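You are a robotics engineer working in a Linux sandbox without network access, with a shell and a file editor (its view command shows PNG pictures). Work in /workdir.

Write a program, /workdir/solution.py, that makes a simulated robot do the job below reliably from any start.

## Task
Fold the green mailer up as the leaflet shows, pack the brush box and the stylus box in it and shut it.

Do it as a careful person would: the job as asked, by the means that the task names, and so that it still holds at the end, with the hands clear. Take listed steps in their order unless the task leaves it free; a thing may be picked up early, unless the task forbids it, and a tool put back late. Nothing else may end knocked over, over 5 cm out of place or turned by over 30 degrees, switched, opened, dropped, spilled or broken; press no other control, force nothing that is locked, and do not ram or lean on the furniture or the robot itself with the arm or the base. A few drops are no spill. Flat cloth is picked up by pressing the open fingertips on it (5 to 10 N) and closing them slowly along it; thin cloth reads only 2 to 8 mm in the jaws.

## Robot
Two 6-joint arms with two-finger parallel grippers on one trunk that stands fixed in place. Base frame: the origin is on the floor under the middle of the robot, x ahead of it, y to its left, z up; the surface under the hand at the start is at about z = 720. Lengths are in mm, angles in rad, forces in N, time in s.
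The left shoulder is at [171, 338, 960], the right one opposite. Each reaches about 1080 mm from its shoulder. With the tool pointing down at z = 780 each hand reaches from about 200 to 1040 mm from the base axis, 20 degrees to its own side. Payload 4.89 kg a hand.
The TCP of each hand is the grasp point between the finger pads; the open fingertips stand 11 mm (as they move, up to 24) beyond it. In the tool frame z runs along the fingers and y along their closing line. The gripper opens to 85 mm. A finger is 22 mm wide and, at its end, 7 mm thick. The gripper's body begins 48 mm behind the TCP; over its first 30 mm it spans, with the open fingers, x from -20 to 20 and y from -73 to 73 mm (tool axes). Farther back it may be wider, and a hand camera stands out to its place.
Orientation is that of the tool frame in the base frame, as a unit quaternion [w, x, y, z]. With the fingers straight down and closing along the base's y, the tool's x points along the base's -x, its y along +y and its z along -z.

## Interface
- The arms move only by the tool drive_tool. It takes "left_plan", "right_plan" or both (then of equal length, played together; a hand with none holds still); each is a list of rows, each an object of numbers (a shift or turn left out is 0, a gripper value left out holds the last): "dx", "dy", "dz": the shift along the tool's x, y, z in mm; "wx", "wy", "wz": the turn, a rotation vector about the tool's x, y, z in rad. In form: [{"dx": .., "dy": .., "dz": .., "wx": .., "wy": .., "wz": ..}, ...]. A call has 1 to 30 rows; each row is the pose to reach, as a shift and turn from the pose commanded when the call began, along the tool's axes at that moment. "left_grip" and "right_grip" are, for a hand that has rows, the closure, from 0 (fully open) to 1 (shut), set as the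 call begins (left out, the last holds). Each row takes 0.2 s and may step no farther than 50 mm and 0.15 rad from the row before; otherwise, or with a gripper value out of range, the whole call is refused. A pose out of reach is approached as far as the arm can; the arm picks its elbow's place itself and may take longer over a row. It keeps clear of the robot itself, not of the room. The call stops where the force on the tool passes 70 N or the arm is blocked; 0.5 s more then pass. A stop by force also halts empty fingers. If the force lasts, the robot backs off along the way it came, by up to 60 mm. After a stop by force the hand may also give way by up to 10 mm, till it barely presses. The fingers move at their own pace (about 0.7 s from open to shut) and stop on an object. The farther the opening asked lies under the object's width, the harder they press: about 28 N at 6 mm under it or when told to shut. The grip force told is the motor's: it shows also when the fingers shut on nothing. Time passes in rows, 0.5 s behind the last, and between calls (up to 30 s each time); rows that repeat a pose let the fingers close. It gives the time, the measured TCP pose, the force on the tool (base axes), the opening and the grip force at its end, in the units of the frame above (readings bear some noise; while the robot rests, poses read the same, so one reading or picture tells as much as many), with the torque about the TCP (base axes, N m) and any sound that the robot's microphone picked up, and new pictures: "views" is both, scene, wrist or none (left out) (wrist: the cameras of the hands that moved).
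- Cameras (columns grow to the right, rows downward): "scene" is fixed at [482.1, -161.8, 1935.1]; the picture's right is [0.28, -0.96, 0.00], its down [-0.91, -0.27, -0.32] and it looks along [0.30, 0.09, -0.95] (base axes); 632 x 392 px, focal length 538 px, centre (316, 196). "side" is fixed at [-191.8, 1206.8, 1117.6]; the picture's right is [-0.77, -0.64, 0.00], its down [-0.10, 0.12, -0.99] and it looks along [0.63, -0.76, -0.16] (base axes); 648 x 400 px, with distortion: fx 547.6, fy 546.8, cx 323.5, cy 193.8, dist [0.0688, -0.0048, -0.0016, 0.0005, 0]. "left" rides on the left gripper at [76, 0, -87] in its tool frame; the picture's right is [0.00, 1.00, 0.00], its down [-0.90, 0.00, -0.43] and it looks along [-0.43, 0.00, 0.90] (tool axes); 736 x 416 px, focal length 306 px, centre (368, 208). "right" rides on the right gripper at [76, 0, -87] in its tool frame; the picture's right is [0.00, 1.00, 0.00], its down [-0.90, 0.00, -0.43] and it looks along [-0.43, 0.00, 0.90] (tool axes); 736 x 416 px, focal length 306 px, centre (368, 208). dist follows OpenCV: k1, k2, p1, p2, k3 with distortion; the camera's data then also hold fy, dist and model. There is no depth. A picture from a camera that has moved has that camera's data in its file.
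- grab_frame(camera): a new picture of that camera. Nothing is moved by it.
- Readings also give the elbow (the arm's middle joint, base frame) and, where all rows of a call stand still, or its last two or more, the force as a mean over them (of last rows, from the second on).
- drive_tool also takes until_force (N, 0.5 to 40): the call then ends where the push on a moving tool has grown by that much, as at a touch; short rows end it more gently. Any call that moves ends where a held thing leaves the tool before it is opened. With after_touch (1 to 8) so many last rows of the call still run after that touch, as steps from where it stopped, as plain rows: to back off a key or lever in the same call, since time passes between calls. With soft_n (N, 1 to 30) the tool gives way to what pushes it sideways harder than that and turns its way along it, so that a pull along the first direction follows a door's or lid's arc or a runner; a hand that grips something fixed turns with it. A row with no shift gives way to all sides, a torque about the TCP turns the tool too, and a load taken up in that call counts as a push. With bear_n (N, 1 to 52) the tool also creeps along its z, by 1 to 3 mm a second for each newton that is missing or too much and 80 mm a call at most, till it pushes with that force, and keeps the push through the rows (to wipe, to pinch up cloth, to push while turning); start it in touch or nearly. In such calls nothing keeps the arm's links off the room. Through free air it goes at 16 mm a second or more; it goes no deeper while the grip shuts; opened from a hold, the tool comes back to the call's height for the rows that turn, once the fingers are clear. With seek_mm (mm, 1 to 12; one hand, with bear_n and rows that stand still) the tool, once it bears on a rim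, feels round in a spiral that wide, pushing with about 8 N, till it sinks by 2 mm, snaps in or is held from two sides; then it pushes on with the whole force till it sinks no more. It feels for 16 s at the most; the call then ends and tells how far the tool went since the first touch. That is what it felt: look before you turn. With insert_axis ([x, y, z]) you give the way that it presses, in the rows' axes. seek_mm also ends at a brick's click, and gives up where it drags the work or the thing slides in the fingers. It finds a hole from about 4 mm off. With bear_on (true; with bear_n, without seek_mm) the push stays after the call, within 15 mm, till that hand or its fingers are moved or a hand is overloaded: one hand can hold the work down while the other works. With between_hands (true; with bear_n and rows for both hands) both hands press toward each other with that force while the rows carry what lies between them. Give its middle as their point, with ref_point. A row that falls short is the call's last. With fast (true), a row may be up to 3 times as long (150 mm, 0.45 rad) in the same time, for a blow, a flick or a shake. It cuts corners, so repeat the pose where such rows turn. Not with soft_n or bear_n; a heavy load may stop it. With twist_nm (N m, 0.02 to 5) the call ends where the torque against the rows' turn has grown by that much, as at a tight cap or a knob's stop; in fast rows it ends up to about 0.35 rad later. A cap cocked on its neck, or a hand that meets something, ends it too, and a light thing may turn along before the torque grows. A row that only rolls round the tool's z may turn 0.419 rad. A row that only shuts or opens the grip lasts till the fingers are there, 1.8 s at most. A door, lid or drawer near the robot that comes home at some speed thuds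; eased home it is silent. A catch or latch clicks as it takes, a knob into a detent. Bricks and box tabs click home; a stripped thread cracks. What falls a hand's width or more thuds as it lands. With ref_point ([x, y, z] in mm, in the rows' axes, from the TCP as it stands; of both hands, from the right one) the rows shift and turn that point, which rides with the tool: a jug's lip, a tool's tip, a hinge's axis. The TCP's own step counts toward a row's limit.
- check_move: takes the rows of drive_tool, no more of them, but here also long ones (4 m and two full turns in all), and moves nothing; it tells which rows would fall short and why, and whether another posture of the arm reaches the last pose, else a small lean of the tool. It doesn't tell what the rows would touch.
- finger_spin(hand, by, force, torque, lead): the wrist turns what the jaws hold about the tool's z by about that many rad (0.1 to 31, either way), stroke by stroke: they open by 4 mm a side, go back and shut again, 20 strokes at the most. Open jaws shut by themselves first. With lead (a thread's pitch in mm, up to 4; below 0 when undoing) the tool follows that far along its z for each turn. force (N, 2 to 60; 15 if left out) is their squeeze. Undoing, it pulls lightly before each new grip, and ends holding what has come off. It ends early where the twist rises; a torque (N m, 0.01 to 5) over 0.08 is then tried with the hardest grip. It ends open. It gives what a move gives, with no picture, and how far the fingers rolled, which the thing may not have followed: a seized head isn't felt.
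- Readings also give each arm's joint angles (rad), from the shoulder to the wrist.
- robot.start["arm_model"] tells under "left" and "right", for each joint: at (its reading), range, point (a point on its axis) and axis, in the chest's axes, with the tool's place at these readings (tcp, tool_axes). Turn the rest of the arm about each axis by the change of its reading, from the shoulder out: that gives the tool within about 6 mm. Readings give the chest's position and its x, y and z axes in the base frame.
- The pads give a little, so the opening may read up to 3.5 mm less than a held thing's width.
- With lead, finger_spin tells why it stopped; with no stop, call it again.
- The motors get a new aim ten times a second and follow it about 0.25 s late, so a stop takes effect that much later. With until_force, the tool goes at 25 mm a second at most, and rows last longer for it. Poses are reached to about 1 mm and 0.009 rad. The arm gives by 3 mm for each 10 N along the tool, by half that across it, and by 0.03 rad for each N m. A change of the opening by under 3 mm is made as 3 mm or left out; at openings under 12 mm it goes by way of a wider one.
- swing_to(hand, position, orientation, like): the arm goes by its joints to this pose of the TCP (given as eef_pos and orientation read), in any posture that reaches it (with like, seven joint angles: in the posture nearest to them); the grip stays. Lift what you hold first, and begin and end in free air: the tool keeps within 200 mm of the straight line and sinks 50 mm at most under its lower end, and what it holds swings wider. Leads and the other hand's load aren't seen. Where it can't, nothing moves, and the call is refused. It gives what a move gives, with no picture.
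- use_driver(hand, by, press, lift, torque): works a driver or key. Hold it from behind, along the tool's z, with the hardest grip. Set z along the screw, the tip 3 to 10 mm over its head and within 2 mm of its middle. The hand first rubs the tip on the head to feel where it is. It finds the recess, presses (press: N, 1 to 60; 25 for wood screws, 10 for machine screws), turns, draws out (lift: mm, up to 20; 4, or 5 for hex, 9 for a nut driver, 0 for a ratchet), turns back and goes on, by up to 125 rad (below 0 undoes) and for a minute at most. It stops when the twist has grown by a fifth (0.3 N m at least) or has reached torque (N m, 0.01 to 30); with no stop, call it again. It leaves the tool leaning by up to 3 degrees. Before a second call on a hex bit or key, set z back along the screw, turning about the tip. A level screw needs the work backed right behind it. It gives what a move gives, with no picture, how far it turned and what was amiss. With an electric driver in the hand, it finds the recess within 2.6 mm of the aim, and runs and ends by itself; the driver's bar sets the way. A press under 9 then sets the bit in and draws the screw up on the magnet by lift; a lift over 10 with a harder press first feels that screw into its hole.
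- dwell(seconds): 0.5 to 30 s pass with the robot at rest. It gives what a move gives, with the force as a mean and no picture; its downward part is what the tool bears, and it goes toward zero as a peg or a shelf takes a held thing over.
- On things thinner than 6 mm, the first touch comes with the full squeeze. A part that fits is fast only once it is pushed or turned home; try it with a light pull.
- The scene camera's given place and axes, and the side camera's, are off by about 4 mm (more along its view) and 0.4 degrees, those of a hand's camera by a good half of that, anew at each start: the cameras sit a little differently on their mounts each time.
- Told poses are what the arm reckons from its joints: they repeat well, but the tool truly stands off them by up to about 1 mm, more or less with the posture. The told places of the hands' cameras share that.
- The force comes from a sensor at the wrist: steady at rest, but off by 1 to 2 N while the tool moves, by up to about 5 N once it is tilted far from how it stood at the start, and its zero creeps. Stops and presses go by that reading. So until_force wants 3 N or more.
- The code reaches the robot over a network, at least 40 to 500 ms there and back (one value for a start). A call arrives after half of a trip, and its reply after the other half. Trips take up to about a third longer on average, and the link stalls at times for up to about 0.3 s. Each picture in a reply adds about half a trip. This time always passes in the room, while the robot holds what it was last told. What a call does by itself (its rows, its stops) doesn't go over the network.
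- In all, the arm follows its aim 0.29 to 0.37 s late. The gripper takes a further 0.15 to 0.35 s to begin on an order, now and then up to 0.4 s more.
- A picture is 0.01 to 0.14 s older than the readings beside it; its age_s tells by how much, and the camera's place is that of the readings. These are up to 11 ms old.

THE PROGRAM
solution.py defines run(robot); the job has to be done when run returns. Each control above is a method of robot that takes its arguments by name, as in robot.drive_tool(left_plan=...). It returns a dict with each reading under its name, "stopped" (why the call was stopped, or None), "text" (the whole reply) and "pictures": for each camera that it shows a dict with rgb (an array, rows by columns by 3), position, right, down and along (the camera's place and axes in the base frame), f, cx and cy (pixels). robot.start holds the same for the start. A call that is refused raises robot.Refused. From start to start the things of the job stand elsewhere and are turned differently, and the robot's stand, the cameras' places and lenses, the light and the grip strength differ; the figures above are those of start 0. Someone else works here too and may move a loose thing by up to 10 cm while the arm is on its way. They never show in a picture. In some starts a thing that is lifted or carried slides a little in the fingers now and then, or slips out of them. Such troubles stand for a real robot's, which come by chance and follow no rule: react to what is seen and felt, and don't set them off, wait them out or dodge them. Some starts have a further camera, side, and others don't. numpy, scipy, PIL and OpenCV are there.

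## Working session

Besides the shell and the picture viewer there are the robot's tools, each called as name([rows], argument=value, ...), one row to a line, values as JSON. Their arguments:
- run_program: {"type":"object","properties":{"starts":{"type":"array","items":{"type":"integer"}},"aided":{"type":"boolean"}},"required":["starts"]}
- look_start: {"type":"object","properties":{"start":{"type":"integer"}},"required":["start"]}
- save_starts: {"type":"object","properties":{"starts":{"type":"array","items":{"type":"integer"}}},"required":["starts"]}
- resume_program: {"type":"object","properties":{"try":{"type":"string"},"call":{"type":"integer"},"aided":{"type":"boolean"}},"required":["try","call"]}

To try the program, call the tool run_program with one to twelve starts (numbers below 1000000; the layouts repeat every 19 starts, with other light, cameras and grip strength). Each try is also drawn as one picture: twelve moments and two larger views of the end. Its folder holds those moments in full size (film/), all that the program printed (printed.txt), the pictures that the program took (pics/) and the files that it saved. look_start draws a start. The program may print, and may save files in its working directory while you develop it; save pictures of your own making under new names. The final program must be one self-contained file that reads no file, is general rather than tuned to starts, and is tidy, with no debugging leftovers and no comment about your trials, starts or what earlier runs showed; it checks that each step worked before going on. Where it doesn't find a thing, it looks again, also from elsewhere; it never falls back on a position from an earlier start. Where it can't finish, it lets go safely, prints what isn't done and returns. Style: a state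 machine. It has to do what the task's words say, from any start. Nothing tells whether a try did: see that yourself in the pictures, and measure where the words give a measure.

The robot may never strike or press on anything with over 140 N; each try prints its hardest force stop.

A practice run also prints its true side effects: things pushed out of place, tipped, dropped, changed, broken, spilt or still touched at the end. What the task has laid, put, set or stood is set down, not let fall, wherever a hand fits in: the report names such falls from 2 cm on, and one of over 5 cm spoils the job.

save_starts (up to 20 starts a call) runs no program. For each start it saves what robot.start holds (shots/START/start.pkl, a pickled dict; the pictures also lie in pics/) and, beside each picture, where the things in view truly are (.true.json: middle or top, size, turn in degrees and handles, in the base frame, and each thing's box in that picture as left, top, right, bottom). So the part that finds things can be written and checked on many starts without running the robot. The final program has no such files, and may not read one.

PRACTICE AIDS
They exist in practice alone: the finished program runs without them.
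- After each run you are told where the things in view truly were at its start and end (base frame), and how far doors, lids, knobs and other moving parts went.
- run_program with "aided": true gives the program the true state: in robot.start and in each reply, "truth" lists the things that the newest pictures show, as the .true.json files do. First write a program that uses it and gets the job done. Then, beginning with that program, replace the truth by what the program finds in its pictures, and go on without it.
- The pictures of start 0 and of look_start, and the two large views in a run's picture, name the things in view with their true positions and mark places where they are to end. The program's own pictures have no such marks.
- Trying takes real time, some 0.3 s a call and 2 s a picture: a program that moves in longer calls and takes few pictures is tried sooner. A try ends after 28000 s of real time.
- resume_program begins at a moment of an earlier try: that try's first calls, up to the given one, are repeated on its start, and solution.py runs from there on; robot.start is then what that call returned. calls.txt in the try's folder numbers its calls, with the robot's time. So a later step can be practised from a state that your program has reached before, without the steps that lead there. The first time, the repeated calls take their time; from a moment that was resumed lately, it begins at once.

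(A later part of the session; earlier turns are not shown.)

View /workdir/tmp/b.png

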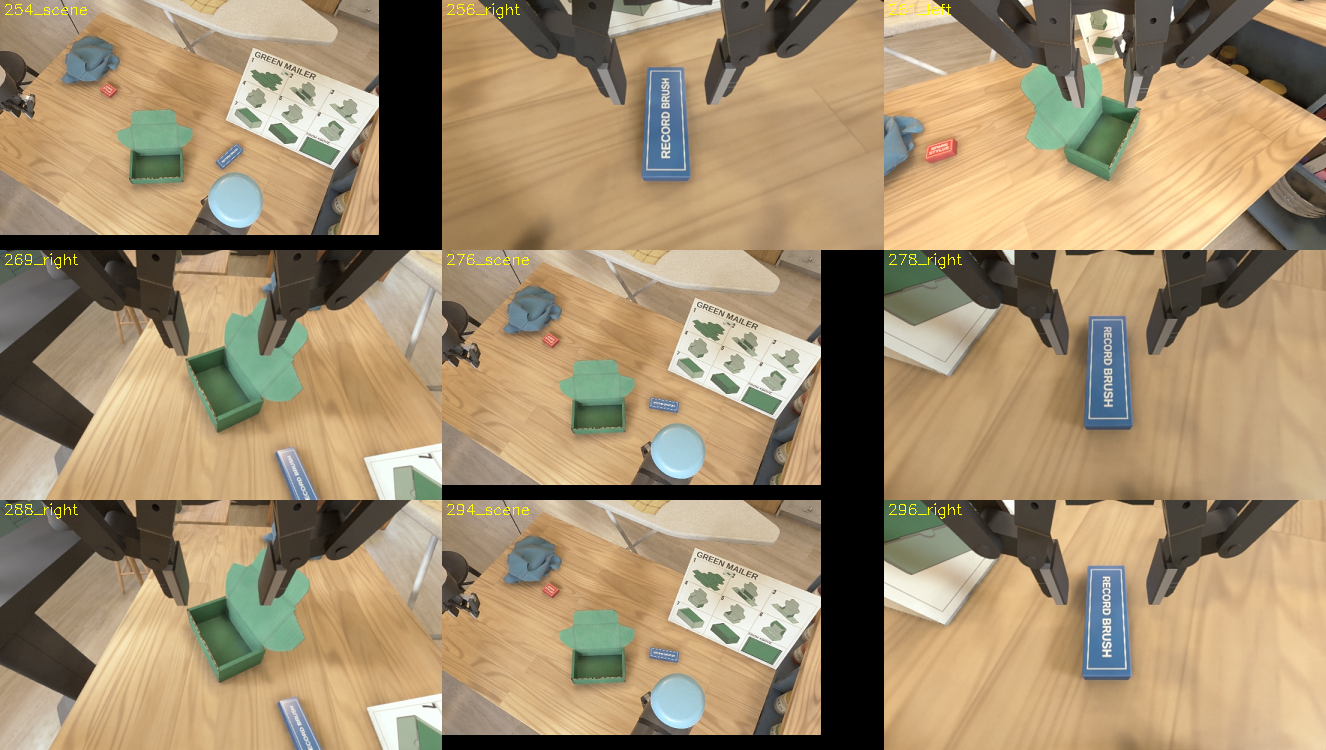

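View /workdir/tmp/c.png

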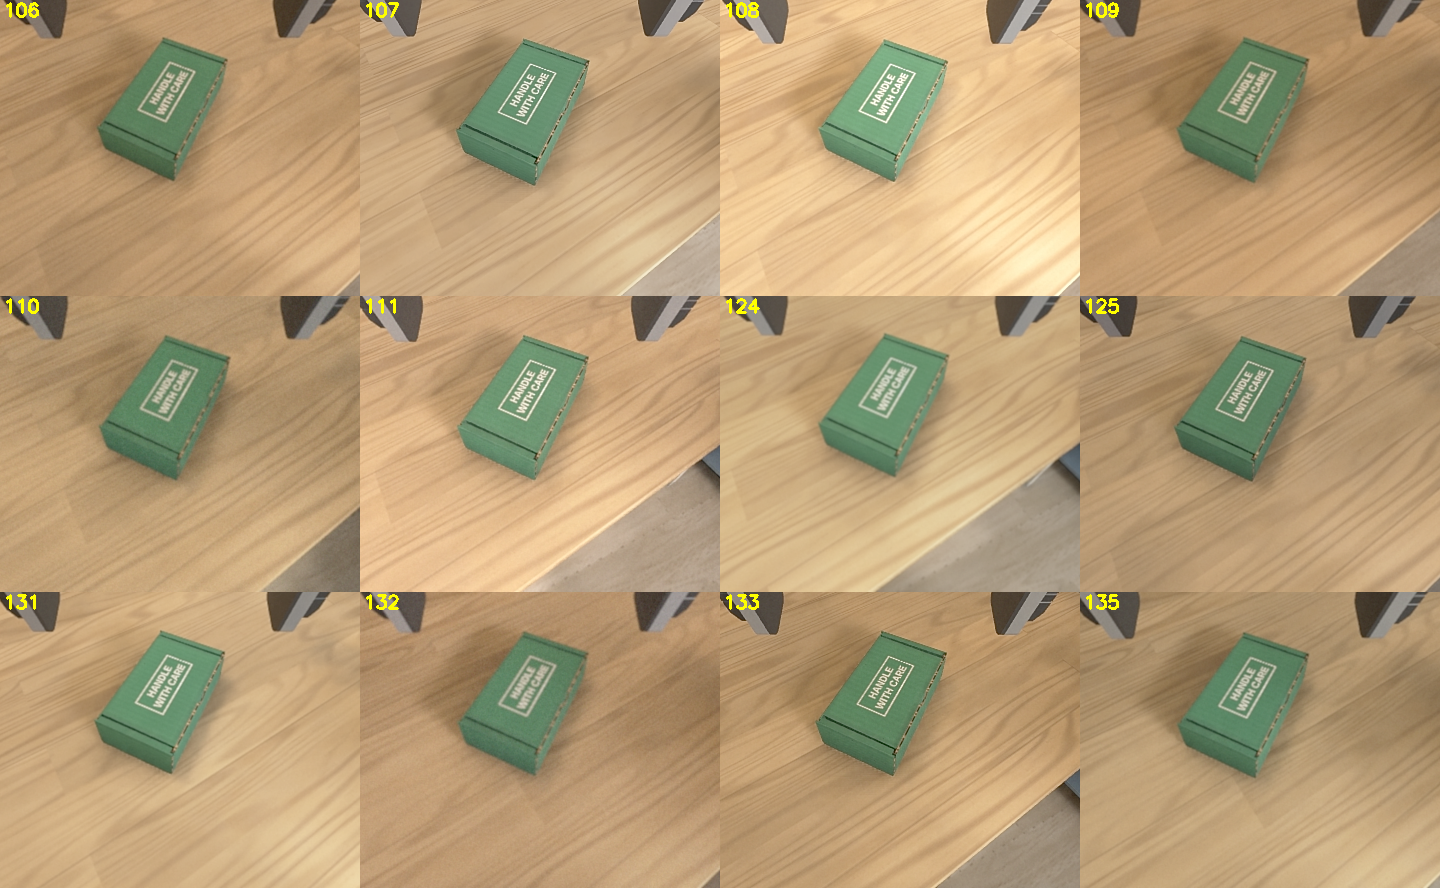

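```bash
cd /workdir; python3 - <<'E'
import ast,re,tokenize
s=open('solution.py').read(); t=ast.parse(s)
names=[n.name for n in ast.walk(t) if isinstance(n,(ast.FunctionDef,ast.ClassDef))]
for n in t.body:
    if isinstance(n,ast.Assign): names+=[x.id for g in n.targets for x in ast.walk(g) if isinstance(x,ast.Name)]
    if isinstance(n,(ast.Import,ast.ImportFrom)): names+=[a.asname or a.name for a in n.names]
print('unused:',[n for n in names if len(re.findall(r'\b%s\b'%re.escape(n),s))<2])
for k in tokenize.generate_tokens(open('solution.py').readline):
    if k.type==tokenize.COMMENT: print(k.start[0],k.string[:150])
E
grep -n -i -E "trial|debug|todo|truth|aided|earlier|start [0-9]|imwrite|pickle|open\(" solution.py; sed -n 1,25p solution.py
```

```text
unused: ['run']
139 # ---------------------------------------------------------------- the mailer
140 # Its frame: origin under the middle of the floor, x along the long side, y toward the lid, z up.
202 # ---------------------------------------------------------------- seeing
521 # ---------------------------------------------------------------- the arms
589 # ---------------------------------------------------------------- hand poses
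667 # ---------------------------------------------------------------- fingertip paths, in the mailer's frame
896 # ---------------------------------------------------------------- moving about the mailer and looking at it
1074 # ---------------------------------------------------------------- the flat blank
1204 # ---------------------------------------------------------------- folding
1508 # ---------------------------------------------------------------- packing
1736 # ---------------------------------------------------------------- the state machine
1742:    """The states in their order. Each acts till its check holds; needs names an earlier state whose check must still hold."""
"""Folds a card mailer from its flat blank, packs two small boxes in it and shuts it."""
import math
import re
from collections import Counter, namedtuple
from functools import partial

import cv2
import numpy as np
from scipy.optimize import least_squares
from scipy.spatial.transform import Rotation

HANDS = ("left", "right")
OTHER = {"left": "right", "right": "left"}
UP = np.array([0.0, 0.0, 1.0])
KEYS = ("dx", "dy", "dz", "wx", "wy", "wz")


def unit(v):
    v = np.asarray(v, float)
    return v / np.linalg.norm(v)


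def pose(position=(0, 0, 0), axes=None):
    t = np.eye(4)
    t[:3, 3] = position
```

run_program(starts=[134,136,137,138,139,140,141,142])

```text
start 134: the program ran to its end; ended at 969 s after 293 calls; force stops 0; side effects: none; picture: runs/087_start134/film.png
truly, at the start (base frame, mm): green mailer middle [828.0, 85.0, 721.0], turned 84.0 degrees; brush box middle [874.0, -218.0, 729.0], turned 16.0 degrees; green mailer inside top [824.0, 85.0, 723.0], turned 84.0 degrees; stylus box middle [871.0, 349.0, 729.0], turned -108.0 degrees; green mailer right lid wing middle [680.0, 200.0, 721.0], turned to 0.0 degrees (shut 90.0, open 0.0); green mailer tuck flap middle [594.0, 111.0, 721.0], turned to -0.0 degrees (shut 90.0, open 0.0); green mailer right back ear middle [761.0, 200.0, 721.0], turned to 0.0 degrees (shut 90.0, open 0.0); green mailer lid middle [669.0, 103.0, 721.0], turned to -0.0 degrees (shut 90.0, open 0.0); green mailer left lid wing middle [658.0, 5.0, 721.0], turned to 0.0 degrees (shut 90.0, open 0.0); green mailer right inner wall middle [848.0, 265.0, 721.0], turned to -0.0 degrees (shut 90.0, open 0.0); green mailer right wall top middle [844.0, 234.0, 721.0], turned to -0.0 degrees (shut 90.0, open 0.0); green mailer back wall middle [747.0, 94.0, 721.0], turned to -0.0 degrees (shut 90.0, open 0.0); green mailer right outer wall middle [841.0, 202.0, 721.0], turned to -0.0 degrees (shut 90.0, open 0.0); green mailer left back ear middle [737.0, -13.0, 721.0], turned to 0.0 degrees (shut 90.0, open 0.0); green mailer left inner wall middle [808.0, -95.0, 721.0], turned to -0.0 degrees (shut 90.0, open 0.0)
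truly, at the end (base frame, mm): green mailer middle [687.0, -19.0, 721.0], turned -59.0 degrees; brush box middle [712.0, -4.0, 732.0], turned 121.0 degrees; green mailer inside top [690.0, -17.0, 723.0], turned -59.0 degrees; stylus box middle [676.0, -24.0, 732.0], turned -59.0 degrees; green mailer left wall top middle [642.0, 54.0, 779.0], turned to 94.2 degrees (shut 90.0, open 0.0); green mailer right wall top middle [731.0, -92.0, 779.0], turned to 94.2 degrees (shut 90.0, open 0.0); green mailer left lid wing middle [647.0, 47.0, 758.0], turned to 88.9 degrees (shut 90.0, open 0.0); green mailer right lid wing middle [727.0, -85.0, 758.0], turned to 88.9 degrees (shut 90.0, open 0.0); green mailer left front ear middle [617.0, 38.0, 749.0], turned to 89.4 degrees (shut 90.0, open 0.0); green mailer right front ear middle [706.0, -107.0, 749.0], turned to 89.4 degrees (shut 90.0, open 0.0); green mailer left outer wall middle [640.0, 57.0, 751.0], turned to 89.5 degrees (shut 90.0, open 0.0); green mailer right outer wall middle [733.0, -95.0, 751.0], turned to 89.5 degrees (shut 90.0, open 0.0); green mailer left inner wall middle [644.0, 51.0, 751.0], turned to 85.1 degrees (shut 90.0, open 0.0); green mailer right inner wall middle [729.0, -88.0, 751.0], turned to 85.0 degrees (shut 90.0, open 0.0); green mailer lid middle [687.0, -19.0, 779.0], turned to 89.7 degrees (shut 90.0, open 0.0); green mailer left back ear middle [667.0, 68.0, 749.0], turned to 89.5 degrees (shut 90.0, open 0.0)
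truly, parts that move: green mailer right lid wing turns from 90 (shut) to 0 (open) degrees: 0 at the start, 0 to 92.2 on the way, 88.9 at the end; green mailer tuck flap turns from 90 (shut) to 0 (open) degrees: -0 at the start, -0 to 119.9 on the way, 90 at the end; green mailer right back ear turns from 90 (shut) to 0 (open) degrees: 0 at the start, -22.7 to 152.4 on the way, 89.5 at the end; green mailer lid turns from 90 (shut) to 0 (open) degrees: -0 at the start, -58.7 to 89.7 on the way, 89.7 at the end; green mailer left lid wing turns from 90 (shut) to 0 (open) degrees: 0 at the start, -0.8 to 92 on the way, 88.9 at the end; green mailer right inner wall turns from 90 (shut) to 0 (open) degrees: -0 at the start, -0 to 109.9 on the way, 85 at the end; green mailer right wall top turns from 90 (shut) to 0 (open) degrees: -0 at the start, -0.4 to 98.7 on the way, 94.2 at the end; green mailer back wall turns from 90 (shut) to 0 (open) degrees: -0 at the start, -0 to 146 on the way, 91.3 at the end
the mailer is folded, packed and shut

start 136: the program ran to its end; ended at 887 s after 305 calls; force stops 0; side effects: none; picture: runs/087_start136/film.png
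truly, at the start (base frame, mm): green mailer middle [872.0, -28.0, 721.0], turned 100.0 degrees; brush box middle [1020.0, -311.0, 729.0], turned 168.0 degrees; green mailer inside top [868.0, -29.0, 723.0], turned 100.0 degrees; stylus box middle [1010.0, 267.0, 729.0], turned -70.0 degrees; green mailer left lid wing middle [732.0, -153.0, 721.0], turned to 0.0 degrees (shut 90.0, open 0.0); green mailer left back ear middle [813.0, -148.0, 721.0], turned to 0.0 degrees (shut 90.0, open 0.0); green mailer tuck flap middle [641.0, -70.0, 721.0], turned to -0.0 degrees (shut 90.0, open 0.0); green mailer right lid wing middle [697.0, 40.0, 721.0], turned to 0.0 degrees (shut 90.0, open 0.0); green mailer left inner wall middle [904.0, -207.0, 721.0], turned to -0.0 degrees (shut 90.0, open 0.0); green mailer lid middle [715.0, -56.0, 721.0], turned to -0.0 degrees (shut 90.0, open 0.0); green mailer left wall top middle [898.0, -176.0, 721.0], turned to -0.0 degrees (shut 90.0, open 0.0); green mailer left outer wall middle [892.0, -144.0, 721.0], turned to -0.0 degrees (shut 90.0, open 0.0)
truly, at the end (base frame, mm): green mailer middle [679.0, -20.0, 721.0], turned -58.0 degrees; brush box middle [705.0, -6.0, 732.0], turned -58.0 degrees; green mailer inside top [683.0, -18.0, 723.0], turned -58.0 degrees; stylus box middle [666.0, -26.0, 732.0], turned -57.0 degrees; green mailer right wall top middle [724.0, -92.0, 779.0], turned to 94.7 degrees (shut 90.0, open 0.0); green mailer left wall top middle [634.0, 52.0, 779.0], turned to 93.8 degrees (shut 90.0, open 0.0); green mailer right lid wing middle [721.0, -85.0, 757.0], turned to 88.9 degrees (shut 90.0, open 0.0); green mailer right front ear middle [699.0, -108.0, 749.0], turned to 89.4 degrees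 (shut 90.0, open 0.0); green mailer left lid wing middle [638.0, 46.0, 757.0], turned to 88.9 degrees (shut 90.0, open 0.0); green mailer left front ear middle [609.0, 37.0, 749.0], turned to 89.4 degrees (shut 90.0, open 0.0); green mailer right outer wall middle [726.0, -95.0, 751.0], turned to 89.5 degrees (shut 90.0, open 0.0); green mailer left outer wall middle [632.0, 55.0, 751.0], turned to 89.5 degrees (shut 90.0, open 0.0); green mailer right inner wall middle [722.0, -89.0, 751.0], turned to 84.6 degrees (shut 90.0, open 0.0); green mailer left inner wall middle [636.0, 49.0, 751.0], turned to 85.5 degrees (shut 90.0, open 0.0); green mailer lid middle [679.0, -20.0, 778.0], turned to 90.0 degrees (shut 90.0, open 0.0); green mailer right back ear middle [748.0, -77.0, 749.0], turned to 89.5 degrees (shut 90.0, open 0.0)
truly, parts that move: green mailer left lid wing turns from 90 (shut) to 0 (open) degrees: 0 at the start, -0.8 to 91.9 on the way, 88.9 at the end; green mailer left back ear turns from 90 (shut) to 0 (open) degrees: 0 at the start, -24.2 to 153.9 on the way, 89.5 at the end; green mailer tuck flap turns from 90 (shut) to 0 (open) degrees: -0 at the start, -0 to 120.1 on the way, 89.6 at the end; green mailer right lid wing turns from 90 (shut) to 0 (open) degrees: 0 at the start, 0 to 91.9 on the way, 88.9 at the end; green mailer left inner wall turns from 90 (shut) to 0 (open) degrees: -0 at the start, -0 to 101 on the way, 85.5 at the end; green mailer lid turns from 90 (shut) to 0 (open) degrees: -0 at the start, -58.7 to 90 on the way, 90 at the end; green mailer left wall top turns from 90 (shut) to 0 (open) degrees: -0 at the start, -0 to 94.1 on the way, 93.8 at the end; green mailer left outer wall turns from 90 (shut) to 0 (open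) degrees: -0 at the start, -0 to 90.5 on the way, 89.5 at the end
the mailer is folded, packed and shut

start 137: the program ran to its end; ended at 819 s after 292 calls; force stops 0; side effects: none; picture: runs/087_start137/film.png
truly, at the start (base frame, mm): green mailer middle [786.0, -96.0, 721.0], turned 34.0 degrees; brush box middle [901.0, -335.0, 729.0], turned -25.0 degrees; green mailer inside top [784.0, -92.0, 723.0], turned 34.0 degrees; stylus box middle [900.0, 218.0, 729.0], turned -83.0 degrees; green mailer left inner wall middle [635.0, -196.0, 721.0], turned to -0.0 degrees (shut 90.0, open 0.0); green mailer left wall top middle [662.0, -179.0, 721.0], turned to -0.0 degrees (shut 90.0, open 0.0); green mailer left front ear middle [741.0, -221.0, 721.0], turned to -0.0 degrees (shut 90.0, open 0.0); green mailer left outer wall middle [688.0, -161.0, 721.0], turned to -0.0 degrees (shut 90.0, open 0.0); green mailer left back ear middle [653.0, -89.0, 721.0], turned to 0.0 degrees (shut 90.0, open 0.0); green mailer front wall middle [831.0, -162.0, 721.0], turned to 0.0 degrees (shut 90.0, open 0.0); green mailer left lid wing middle [616.0, -17.0, 721.0], turned to 0.0 degrees (shut 90.0, open 0.0); green mailer back wall middle [742.0, -29.0, 721.0], turned to -0.0 degrees (shut 90.0, open 0.0); green mailer lid middle [698.0, 37.0, 721.0], turned to -0.0 degrees (shut 90.0, open 0.0); green mailer right front ear middle [920.0, -102.0, 721.0], turned to -0.0 degrees (shut 90.0, open 0.0); green mailer right outer wall middle [884.0, -30.0, 721.0], turned to -0.0 degrees (shut 90.0, open 0.0)
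truly, at the end (base frame, mm): green mailer middle [683.0, -21.0, 721.0], turned -58.0 degrees; brush box middle [708.0, -6.0, 732.0], turned 122.0 degrees; green mailer inside top [687.0, -19.0, 723.0], turned -58.0 degrees; stylus box middle [671.0, -27.0, 732.0], turned -58.0 degrees; green mailer right wall top middle [728.0, -93.0, 779.0], turned to 94.7 degrees (shut 90.0, open 0.0); green mailer left wall top middle [638.0, 51.0, 779.0], turned to 92.0 degrees (shut 90.0, open 0.0); green mailer right lid wing middle [725.0, -87.0, 757.0], turned to 88.9 degrees (shut 90.0, open 0.0); green mailer left lid wing middle [643.0, 45.0, 757.0], turned to 88.9 degrees (shut 90.0, open 0.0); green mailer right front ear middle [703.0, -109.0, 749.0], turned to 89.4 degrees (shut 90.0, open 0.0); green mailer left front ear middle [613.0, 36.0, 749.0], turned to 89.4 degrees (shut 90.0, open 0.0); green mailer right outer wall middle [730.0, -96.0, 751.0], turned to 89.5 degrees (shut 90.0, open 0.0); green mailer left outer wall middle [637.0, 54.0, 751.0], turned to 89.5 degrees (shut 90.0, open 0.0); green mailer left inner wall middle [640.0, 48.0, 751.0], turned to 87.3 degrees (shut 90.0, open 0.0); green mailer right inner wall middle [726.0, -90.0, 751.0], turned to 84.6 degrees (shut 90.0, open 0.0); green mailer lid middle [684.0, -21.0, 779.0], turned to 89.8 degrees (shut 90.0, open 0.0); green mailer right back ear middle [752.0, -78.0, 749.0], turned to 89.5 degrees (shut 90.0, open 0.0)
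truly, parts that move: green mailer left inner wall turns from 90 (shut) to 0 (open) degrees: -0 at the start, -0 to 109.9 on the way, 87.3 at the end; green mailer left wall top turns from 90 (shut) to 0 (open) degrees: -0 at the start, -0 to 92.7 on the way, 92 at the end; green mailer left front ear turns from 90 (shut) to 0 (open) degrees: -0 at the start, -43.4 to 154.9 on the way, 89.4 at the end; green mailer left outer wall turns from 90 (shut) to 0 (open) degrees: -0 at the start, -0 to 90.5 on the way, 89.5 at the end; green mailer left back ear turns from 90 (shut) to 0 (open) degrees: 0 at the start, -22 to 152 on the way, 89.5 at the end; green mailer front wall turns from 90 (shut) to 0 (open) degrees: 0 at the start, 0 to 150.6 on the way, 89.1 at the end; green mailer left lid wing turns from 90 (shut) to 0 (open) degrees: 0 at the start, -1.1 to 92.1 on the way, 88.9 at the end; green mailer back wall turns from 90 (shut) to 0 (open) degrees: -0 at the start, -0 to 145.8 on the way, 91.2 at the end
the mailer is folded, packed and shut

start 138: the program ran to its end; ended at 872 s after 282 calls; force stops 0; side effects: none; picture: runs/087_start138/film.png
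truly, at the start (base frame, mm): green mailer middle [794.0, -18.0, 721.0], turned 179.0 degrees; brush box middle [909.0, -337.0, 729.0], turned -155.0 degrees; green mailer inside top [794.0, -22.0, 723.0], turned 179.0 degrees; stylus box middle [881.0, 214.0, 729.0], turned -87.0 degrees; green mailer right lid wing middle [693.0, -176.0, 721.0], turned to 0.0 degrees (shut 90.0, open 0.0); green mailer right front ear middle [687.0, 62.0, 721.0], turned to -0.0 degrees (shut 90.0, open 0.0); green mailer front wall middle [795.0, 62.0, 721.0], turned to 0.0 degrees (shut 90.0, open 0.0); green mailer tuck flap middle [791.0, -253.0, 721.0], turned to -0.0 degrees (shut 90.0, open 0.0); green mailer right back ear middle [685.0, -96.0, 721.0], turned to 0.0 degrees (shut 90.0, open 0.0); green mailer lid middle [792.0, -178.0, 721.0], turned to -0.0 degrees (shut 90.0, open 0.0); green mailer right outer wall middle [676.0, -16.0, 721.0], turned to -0.0 degrees (shut 90.0, open 0.0); blue shorts middle [976.0, 383.0, 752.0], its own corners (two of the hem, then the upper outer ends) [[963.0, 337.0, 721.0], [1089.0, 349.0, 721.0], [1094.0, 457.0, 726.0], [963.0, 483.0, 723.0]], the middle of its top edge [1053.0, 408.0, 721.0], 18% lying open; green mailer right wall top middle [644.0, -16.0, 721.0], turned to -0.0 degrees (shut 90.0, open 0.0); green mailer left front ear middle [902.0, 60.0, 721.0], turned to -0.0 degrees (shut 90.0, open 0.0); green mailer right inner wall middle [612.0, -16.0, 721.0], turned to -0.0 degrees (shut 90.0, open 0.0); green mailer back wall middle [793.0, -99.0, 721.0], turned to -0.0 degrees (shut 90.0, open 0.0)
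truly, at the end (base frame, mm): green mailer middle [683.0, -19.0, 721.0], turned -58.0 degrees; brush box middle [707.0, -6.0, 732.0], turned -58.0 degrees; green mailer inside top [686.0, -17.0, 723.0], turned -58.0 degrees; stylus box middle [666.0, -28.0, 732.0], turned -60.0 degrees; green mailer left wall top middle [637.0, 53.0, 779.0], turned to 93.6 degrees (shut 90.0, open 0.0); green mailer right wall top middle [728.0, -92.0, 779.0], turned to 94.7 degrees (shut 90.0, open 0.0); green mailer left lid wing middle [642.0, 46.0, 758.0], turned to 88.8 degrees (shut 90.0, open 0.0); green mailer left front ear middle [613.0, 37.0, 749.0], turned to 89.4 degrees (shut 90.0, open 0.0); green mailer right lid wing middle [724.0, -85.0, 758.0], turned to 88.8 degrees (shut 90.0, open 0.0); green mailer right front ear middle [703.0, -107.0, 749.0], turned to 89.4 degrees (shut 90.0, open 0.0); green mailer left outer wall middle [636.0, 56.0, 751.0], turned to 89.5 degrees (shut 90.0, open 0.0); green mailer right outer wall middle [729.0, -95.0, 751.0], turned to 89.5 degrees (shut 90.0, open 0.0); green mailer left inner wall middle [639.0, 50.0, 751.0], turned to 85.7 degrees (shut 90.0, open 0.0); green mailer right inner wall middle [726.0, -88.0, 751.0], turned to 84.6 degrees (shut 90.0, open 0.0); green mailer lid middle [683.0, -19.0, 779.0], turned to 89.6 degrees (shut 90.0, open 0.0); green mailer left back ear middle [662.0, 68.0, 749.0], turned to 89.5 degrees (shut 90.0, open 0.0)
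truly, parts that move: green mailer right lid wing turns from 90 (shut) to 0 (open) degrees: 0 at the start, 0 to 92 on the way, 88.8 at the end; green mailer right front ear turns from 90 (shut) to 0 (open) degrees: -0 at the start, -46.5 to 155.7 on the way, 89.4 at the end; green mailer front wall turns from 90 (shut) to 0 (open) degrees: 0 at the start, 0 to 151.4 on the way, 89.1 at the end; green mailer tuck flap turns from 90 (shut) to 0 (open) degrees: -0 at the start, -0 to 120.5 on the way, 90.1 at the end; green mailer right back ear turns from 90 (shut) to 0 (open) degrees: 0 at the start, -24.8 to 150 on the way, 89.5 at the end; green mailer lid turns from 90 (shut) to 0 (open) degrees: -0 at the start, -58.5 to 89.6 on the way, 89.6 at the end; green mailer right outer wall turns from 90 (shut) to 0 (open) degrees: -0 at the start, -0 to 90.5 on the way, 89.5 at the end; green mailer right wall top turns from 90 (shut) to 0 (open) degrees: -0 at the start, -0.4 to 98.3 on the way, 94.7 at the end
the mailer is folded, packed and shut

start 139: the program ran to its end; ended at 936 s after 283 calls; force stops 0; side effects: none; picture: runs/087_start139/film.png
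truly, at the start (base frame, mm): green mailer middle [827.0, 71.0, 721.0], turned 106.0 degrees; brush box middle [919.0, -265.0, 729.0], turned -69.0 degrees; green mailer inside top [823.0, 70.0, 723.0], turned 106.0 degrees; stylus box middle [931.0, 275.0, 729.0], turned -87.0 degrees; green mailer left lid wing middle [699.0, -66.0, 721.0], turned to 0.0 degrees (shut 90.0, open 0.0); green mailer left back ear middle [779.0, -53.0, 721.0], turned to 0.0 degrees (shut 90.0, open 0.0); green mailer left inner wall middle [876.0, -103.0, 721.0], turned to -0.0 degrees (shut 90.0, open 0.0); green mailer right inner wall middle [778.0, 246.0, 721.0], turned to -0.0 degrees (shut 90.0, open 0.0); green mailer left wall top middle [867.0, -73.0, 721.0], turned to -0.0 degrees (shut 90.0, open 0.0); green mailer right wall top middle [787.0, 216.0, 721.0], turned to -0.0 degrees (shut 90.0, open 0.0); green mailer left outer wall middle [858.0, -42.0, 721.0], turned to -0.0 degrees (shut 90.0, open 0.0); green mailer right back ear middle [722.0, 154.0, 721.0], turned to 0.0 degrees (shut 90.0, open 0.0); green mailer right lid wing middle [647.0, 123.0, 721.0], turned to 0.0 degrees (shut 90.0, open 0.0); green mailer right outer wall middle [795.0, 185.0, 721.0], turned to -0.0 degrees (shut 90.0, open 0.0); green mailer tuck flap middle [601.0, 8.0, 721.0], turned to -0.0 degrees (shut 90.0, open 0.0); green mailer lid middle [673.0, 28.0, 721.0], turned to -0.0 degrees (shut 90.0, open 0.0)
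truly, at the end (base frame, mm): green mailer middle [687.0, -18.0, 721.0], turned -59.0 degrees; brush box middle [715.0, -5.0, 732.0], turned 121.0 degrees; green mailer inside top [691.0, -16.0, 723.0], turned -59.0 degrees; stylus box middle [678.0, -23.0, 732.0], turned -59.0 degrees; green mailer left wall top middle [643.0, 55.0, 779.0], turned to 94.2 degrees (shut 90.0, open 0.0); green mailer right wall top middle [731.0, -91.0, 779.0], turned to 94.3 degrees (shut 90.0, open 0.0); green mailer left lid wing middle [648.0, 48.0, 758.0], turned to 88.8 degrees (shut 90.0, open 0.0); green mailer right lid wing middle [727.0, -85.0, 758.0], turned to 88.8 degrees (shut 90.0, open 0.0); green mailer left front ear middle [618.0, 39.0, 749.0], turned to 89.4 degrees (shut 90.0, open 0.0); green mailer right front ear middle [706.0, -107.0, 749.0], turned to 89.4 degrees (shut 90.0, open 0.0); green mailer left outer wall middle [642.0, 57.0, 751.0], turned to 89.5 degrees (shut 90.0, open 0.0); green mailer right outer wall middle [733.0, -94.0, 751.0], turned to 89.5 degrees (shut 90.0, open 0.0); green mailer left inner wall middle [645.0, 51.0, 751.0], turned to 85.1 degrees (shut 90.0, open 0.0); green mailer right inner wall middle [729.0, -88.0, 751.0], turned to 85.0 degrees (shut 90.0, open 0.0); green mailer lid middle [688.0, -18.0, 779.0], turned to 89.6 degrees (shut 90.0, open 0.0); green mailer left back ear middle [668.0, 69.0, 749.0], turned to 89.5 degrees (shut 90.0, open 0.0)
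truly, parts that move: green mailer left lid wing turns from 90 (shut) to 0 (open) degrees: 0 at the start, -1 to 92.7 on the way, 88.8 at the end; green mailer left back ear turns from 90 (shut) to 0 (open) degrees: 0 at the start, -23.7 to 153 on the way, 89.5 at the end; green mailer left inner wall turns from 90 (shut) to 0 (open) degrees: -0 at the start, -0 to 109.1 on the way, 85.1 at the end; green mailer right inner wall turns from 90 (shut) to 0 (open) degrees: -0 at the start, -0 to 99.2 on the way, 85 at the end; green mailer left wall top turns from 90 (shut) to 0 (open) degrees: -0 at the start, -0 to 98.3 on the way, 94.2 at the end; green mailer right wall top turns from 90 (shut) to 0 (open) degrees: -0 at the start, -0.5 to 98.2 on the way, 94.3 at the end; green mailer left outer wall turns from 90 (shut) to 0 (open) degrees: -0 at the start, -0 to 90.5 on the way, 89.5 at the end; green mailer right back ear turns from 90 (shut) to 0 (open) degrees: 0 at the start, -23.7 to 154.8 on the way, 89.5 at the end
the mailer is folded, packed and shut

start 140: the program ran to its end; ended at 902 s after 279 calls; force stops 0; side effects: none; picture: runs/087_start140/film.png
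truly, at the start (base frame, mm): green mailer middle [826.0, -2.0, 721.0], turned 91.0 degrees; brush box middle [947.0, -244.0, 729.0], turned 63.0 degrees; green mailer inside top [822.0, -2.0, 723.0], turned 91.0 degrees; stylus box middle [931.0, 276.0, 729.0], turned -68.0 degrees; sandwich press switch middle [770.0, -759.0, 928.0], turned to -7.0 degrees (shut -7.0, open 7.0)
truly, at the end (base frame, mm): green mailer middle [684.0, -19.0, 721.0], turned -58.0 degrees; brush box middle [710.0, -4.0, 732.0], turned 122.0 degrees; green mailer inside top [688.0, -17.0, 723.0], turned -58.0 degrees; stylus box middle [672.0, -26.0, 732.0], turned -57.0 degrees; green mailer left wall top middle [639.0, 53.0, 779.0], turned to 92.6 degrees (shut 90.0, open 0.0); green mailer right wall top middle [730.0, -91.0, 779.0], turned to 90.9 degrees (shut 90.0, open 0.0); green mailer left lid wing middle [643.0, 47.0, 758.0], turned to 88.9 degrees (shut 90.0, open 0.0); green mailer right lid wing middle [726.0, -84.0, 758.0], turned to 88.9 degrees (shut 90.0, open 0.0); green mailer left front ear middle [614.0, 37.0, 749.0], turned to 89.4 degrees (shut 90.0, open 0.0); green mailer right front ear middle [705.0, -106.0, 749.0], turned to 89.4 degrees (shut 90.0, open 0.0); green mailer left outer wall middle [637.0, 56.0, 751.0], turned to 89.5 degrees (shut 90.0, open 0.0); green mailer right outer wall middle [731.0, -94.0, 751.0], turned to 89.5 degrees (shut 90.0, open 0.0); green mailer left inner wall middle [641.0, 50.0, 751.0], turned to 86.7 degrees (shut 90.0, open 0.0); green mailer right inner wall middle [728.0, -88.0, 751.0], turned to 88.4 degrees (shut 90.0, open 0.0); green mailer lid middle [684.0, -19.0, 779.0], turned to 89.8 degrees (shut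 90.0, open 0.0); green mailer left back ear middle [663.0, 68.0, 749.0], turned to 89.5 degrees (shut 90.0, open 0.0)
truly, parts that move: sandwich press switch turns from -7 (shut) to 7 (open) degrees: -7 at the start, -7 to -7 on the way, -7 at the end; green mailer left front ear turns from 90 (shut) to 0 (open) degrees: -0 at the start, -45.6 to 155.8 on the way, 89.4 at the end; green mailer right back ear turns from 90 (shut) to 0 (open) degrees: 0 at the start, -23.4 to 154.7 on the way, 89.5 at the end; green mailer left wall top turns from 90 (shut) to 0 (open) degrees: -0 at the start, -0 to 98 on the way, 92.6 at the end; green mailer left outer wall turns from 90 (shut) to 0 (open) degrees: -0 at the start, -0 to 90.5 on the way, 89.5 at the end; green mailer left inner wall turns from 90 (shut) to 0 (open) degrees: -0 at the start, -0 to 109.7 on the way, 86.7 at the end; green mailer right wall top turns from 90 (shut) to 0 (open) degrees: -0 at the start, -0.4 to 98.2 on the way, 90.9 at the end; green mailer right inner wall turns from 90 (shut) to 0 (open) degrees: -0 at the start, -0 to 109.4 on the way, 88.4 at the end
the mailer is folded, packed and shut

start 141: the program ran to its end; ended at 903 s after 281 calls; force stops 0; side effects: none; picture: runs/087_start141/film.png
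truly, at the start (base frame, mm): green mailer middle [824.0, -73.0, 721.0], turned 47.0 degrees; brush box middle [912.0, -349.0, 729.0], turned -154.0 degrees; green mailer inside top [821.0, -70.0, 723.0], turned 47.0 degrees; stylus box middle [888.0, 258.0, 729.0], turned -71.0 degrees; green mailer tuck flap middle [652.0, 87.0, 721.0], turned to -0.0 degrees (shut 90.0, open 0.0); green mailer left inner wall middle [701.0, -206.0, 721.0], turned to -0.0 degrees (shut 90.0, open 0.0); green mailer left wall top middle [722.0, -183.0, 721.0], turned to -0.0 degrees (shut 90.0, open 0.0); green mailer lid middle [707.0, 36.0, 721.0], turned to -0.0 degrees (shut 90.0, open 0.0); green mailer right lid wing middle [773.0, 108.0, 721.0], turned to 0.0 degrees (shut 90.0, open 0.0); green mailer left lid wing middle [640.0, -36.0, 721.0], turned to 0.0 degrees (shut 90.0, open 0.0); green mailer left outer wall middle [744.0, -159.0, 721.0], turned to -0.0 degrees (shut 90.0, open 0.0); green mailer left front ear middle [809.0, -205.0, 721.0], turned to -0.0 degrees (shut 90.0, open 0.0); green mailer back wall middle [765.0, -18.0, 721.0], turned to -0.0 degrees (shut 90.0, open 0.0); sandwich press switch middle [770.0, -759.0, 928.0], turned to -7.0 degrees (shut -7.0, open 7.0); green mailer left back ear middle [693.0, -98.0, 721.0], turned to 0.0 degrees (shut 90.0, open 0.0); green mailer right back ear middle [839.0, 60.0, 721.0], turned to 0.0 degrees (shut 90.0, open 0.0)
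truly, at the end (base frame, mm): green mailer middle [684.0, -19.0, 721.0], turned -58.0 degrees; brush box middle [712.0, -4.0, 732.0], turned -58.0 degrees; green mailer inside top [688.0, -17.0, 723.0], turned -58.0 degrees; stylus box middle [672.0, -25.0, 732.0], turned -58.0 degrees; green mailer right wall top middle [729.0, -92.0, 779.0], turned to 94.4 degrees (shut 90.0, open 0.0); green mailer left wall top middle [639.0, 53.0, 779.0], turned to 94.4 degrees (shut 90.0, open 0.0); green mailer right lid wing middle [725.0, -85.0, 758.0], turned to 88.9 degrees (shut 90.0, open 0.0); green mailer left lid wing middle [644.0, 47.0, 758.0], turned to 88.9 degrees (shut 90.0, open 0.0); green mailer right front ear middle [704.0, -107.0, 749.0], turned to 89.4 degrees (shut 90.0, open 0.0); green mailer left front ear middle [614.0, 38.0, 749.0], turned to 89.4 degrees (shut 90.0, open 0.0); green mailer right outer wall middle [731.0, -94.0, 751.0], turned to 89.5 degrees (shut 90.0, open 0.0); green mailer left outer wall middle [638.0, 56.0, 751.0], turned to 89.5 degrees (shut 90.0, open 0.0); green mailer right inner wall middle [727.0, -88.0, 751.0], turned to 84.9 degrees (shut 90.0, open 0.0); green mailer left inner wall middle [641.0, 50.0, 751.0], turned to 84.9 degrees (shut 90.0, open 0.0); green mailer lid middle [684.0, -19.0, 779.0], turned to 89.8 degrees (shut 90.0, open 0.0); green mailer right back ear middle [753.0, -77.0, 749.0], turned to 89.5 degrees (shut 90.0, open 0.0)
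truly, parts that move: green mailer tuck flap turns from 90 (shut) to 0 (open) degrees: -0 at the start, -0.1 to 120 on the way, 89.8 at the end; green mailer left inner wall turns from 90 (shut) to 0 (open) degrees: -0 at the start, -0 to 108.6 on the way, 84.9 at the end; green mailer left wall top turns from 90 (shut) to 0 (open) degrees: -0 at the start, -0 to 94.5 on the way, 94.4 at the end; green mailer lid turns from 90 (shut) to 0 (open) degrees: -0 at the start, -57.1 to 89.8 on the way, 89.8 at the end; green mailer right lid wing turns from 90 (shut) to 0 (open) degrees: 0 at the start, 0 to 91.9 on the way, 88.9 at the end; green mailer left lid wing turns from 90 (shut) to 0 (open) degrees: 0 at the start, -0.8 to 92.5 on the way, 88.9 at the end; green mailer left outer wall turns from 90 (shut) to 0 (open) degrees: -0 at the start, -0 to 90.5 on the way, 89.5 at the end; green mailer left front ear turns from 90 (shut) to 0 (open) degrees: -0 at the start, -47.7 to 156 on the way, 89.4 at the end
the mailer is folded, packed and shut

start 142: the program ran to its end; ended at 852 s after 280 calls; force stops 0; side effects: none; picture: runs/087_start142/film.png
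truly, at the start (base frame, mm): green mailer middle [668.0, -136.0, 721.0], turned -102.0 degrees; brush box middle [853.0, -400.0, 729.0], turned -111.0 degrees; green mailer inside top [672.0, -136.0, 723.0], turned -102.0 degrees; stylus box middle [813.0, 161.0, 729.0], turned -89.0 degrees; green mailer left front ear middle [612.0, -14.0, 721.0], turned to -0.0 degrees (shut 90.0, open 0.0); green mailer right front ear middle [568.0, -225.0, 721.0], turned to -0.0 degrees (shut 90.0, open 0.0); green mailer right inner wall middle [631.0, -313.0, 721.0], turned to -0.0 degrees (shut 90.0, open 0.0); green mailer left inner wall middle [705.0, 42.0, 721.0], turned to -0.0 degrees (shut 90.0, open 0.0); green mailer left wall top middle [698.0, 11.0, 721.0], turned to -0.0 degrees (shut 90.0, open 0.0); green mailer right wall top middle [637.0, -282.0, 721.0], turned to -0.0 degrees (shut 90.0, open 0.0); green mailer left outer wall middle [692.0, -21.0, 721.0], turned to -0.0 degrees (shut 90.0, open 0.0); green mailer right outer wall middle [644.0, -251.0, 721.0], turned to -0.0 degrees (shut 90.0, open 0.0); green mailer front wall middle [589.0, -119.0, 721.0], turned to 0.0 degrees (shut 90.0, open 0.0); green mailer left back ear middle [767.0, -47.0, 721.0], turned to 0.0 degrees (shut 90.0, open 0.0); green mailer right back ear middle [723.0, -257.0, 721.0], turned to 0.0 degrees (shut 90.0, open 0.0)
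truly, at the end (base frame, mm): green mailer middle [683.0, -21.0, 721.0], turned -57.0 degrees; brush box middle [708.0, -7.0, 732.0], turned -57.0 degrees; green mailer inside top [686.0, -19.0, 723.0], turned -57.0 degrees; stylus box middle [668.0, -29.0, 732.0], turned -57.0 degrees; green mailer right wall top middle [729.0, -92.0, 779.0], turned to 93.2 degrees (shut 90.0, open 0.0); green mailer left wall top middle [637.0, 51.0, 779.0], turned to 94.0 degrees (shut 90.0, open 0.0); green mailer right lid wing middle [725.0, -86.0, 758.0], turned to 88.8 degrees (shut 90.0, open 0.0); green mailer left lid wing middle [641.0, 44.0, 758.0], turned to 88.8 degrees (shut 90.0, open 0.0); green mailer right front ear middle [704.0, -108.0, 749.0], turned to 89.4 degrees (shut 90.0, open 0.0); green mailer left front ear middle [612.0, 35.0, 749.0], turned to 89.4 degrees (shut 90.0, open 0.0); green mailer right outer wall middle [731.0, -95.0, 751.0], turned to 89.5 degrees (shut 90.0, open 0.0); green mailer left outer wall middle [635.0, 54.0, 751.0], turned to 89.5 degrees (shut 90.0, open 0.0); green mailer right inner wall middle [727.0, -89.0, 751.0], turned to 86.1 degrees (shut 90.0, open 0.0); green mailer left inner wall middle [639.0, 48.0, 751.0], turned to 85.3 degrees (shut 90.0, open 0.0); green mailer lid middle [683.0, -21.0, 779.0], turned to 89.5 degrees (shut 90.0, open 0.0); green mailer right back ear middle [753.0, -77.0, 749.0], turned to 89.5 degrees (shut 90.0, open 0.0)
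truly, parts that move: green mailer left front ear turns from 90 (shut) to 0 (open) degrees: -0 at the start, -42.2 to 155.4 on the way, 89.4 at the end; green mailer right front ear turns from 90 (shut) to 0 (open) degrees: -0 at the start, -42.2 to 156.2 on the way, 89.4 at the end; green mailer right inner wall turns from 90 (shut) to 0 (open) degrees: -0 at the start, -0 to 109.3 on the way, 86.1 at the end; green mailer left inner wall turns from 90 (shut) to 0 (open) degrees: -0 at the start, -0 to 109.6 on the way, 85.3 at the end; green mailer left wall top turns from 90 (shut) to 0 (open) degrees: -0 at the start, -0 to 94.4 on the way, 94 at the end; green mailer right wall top turns from 90 (shut) to 0 (open) degrees: -0 at the start, -0.4 to 98.5 on the way, 93.2 at the end; green mailer left outer wall turns from 90 (shut) to 0 (open) degrees: -0 at the start, -0 to 90.5 on the way, 89.5 at the end; green mailer right outer wall turns from 90 (shut) to 0 (open) degrees: -0 at the start, -0 to 90.5 on the way, 89.5 at the end
the mailer is folded, packed and shut
```

```bash
cd /workdir; md5sum solution.py tmp/final_v5.py runs/087_start142/solution.py
python3 - <<'E'
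import cv2,glob,numpy as np
ims=[]
for d in sorted(glob.glob('/workdir/runs/087_start*')):
    f=sorted(glob.glob(d+'/pics/*_left.png'))[-1]
    im=cv2.rotate(cv2.imread(f),cv2.ROTATE_180)[120:360,220:520]
    im=(255*(im/255.)**0.7).astype('u1')
    cv2.putText(im,d[-3:],(3,16),0,.6,(0,255,255),2); ims.append(im)
cv2.imwrite('/workdir/tmp/c.png',np.vstack([np.hstack(ims[i:i+4]) for i in range(0,8,4)]))
print(sorted({int(d[-3:])%19 for d in glob.glob('/workdir/runs/08[67]_start*')}))
E
```

```text
e08a6d1ca201f920ab5d38d681820c90  solution.py
e08a6d1ca201f920ab5d38d681820c90  tmp/final_v5.py
e08a6d1ca201f920ab5d38d681820c90  runs/087_start142/solution.py
[0, 1, 2, 3, 4, 5, 6, 7, 8, 9, 10, 11, 12, 13, 14, 15, 16, 17, 18]
```

View /workdir/tmp/c.png

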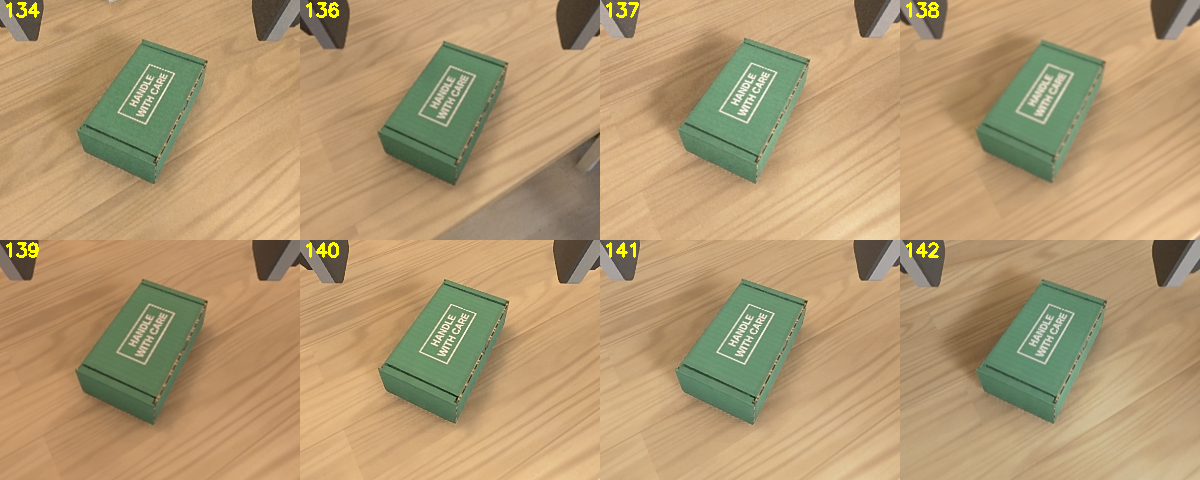

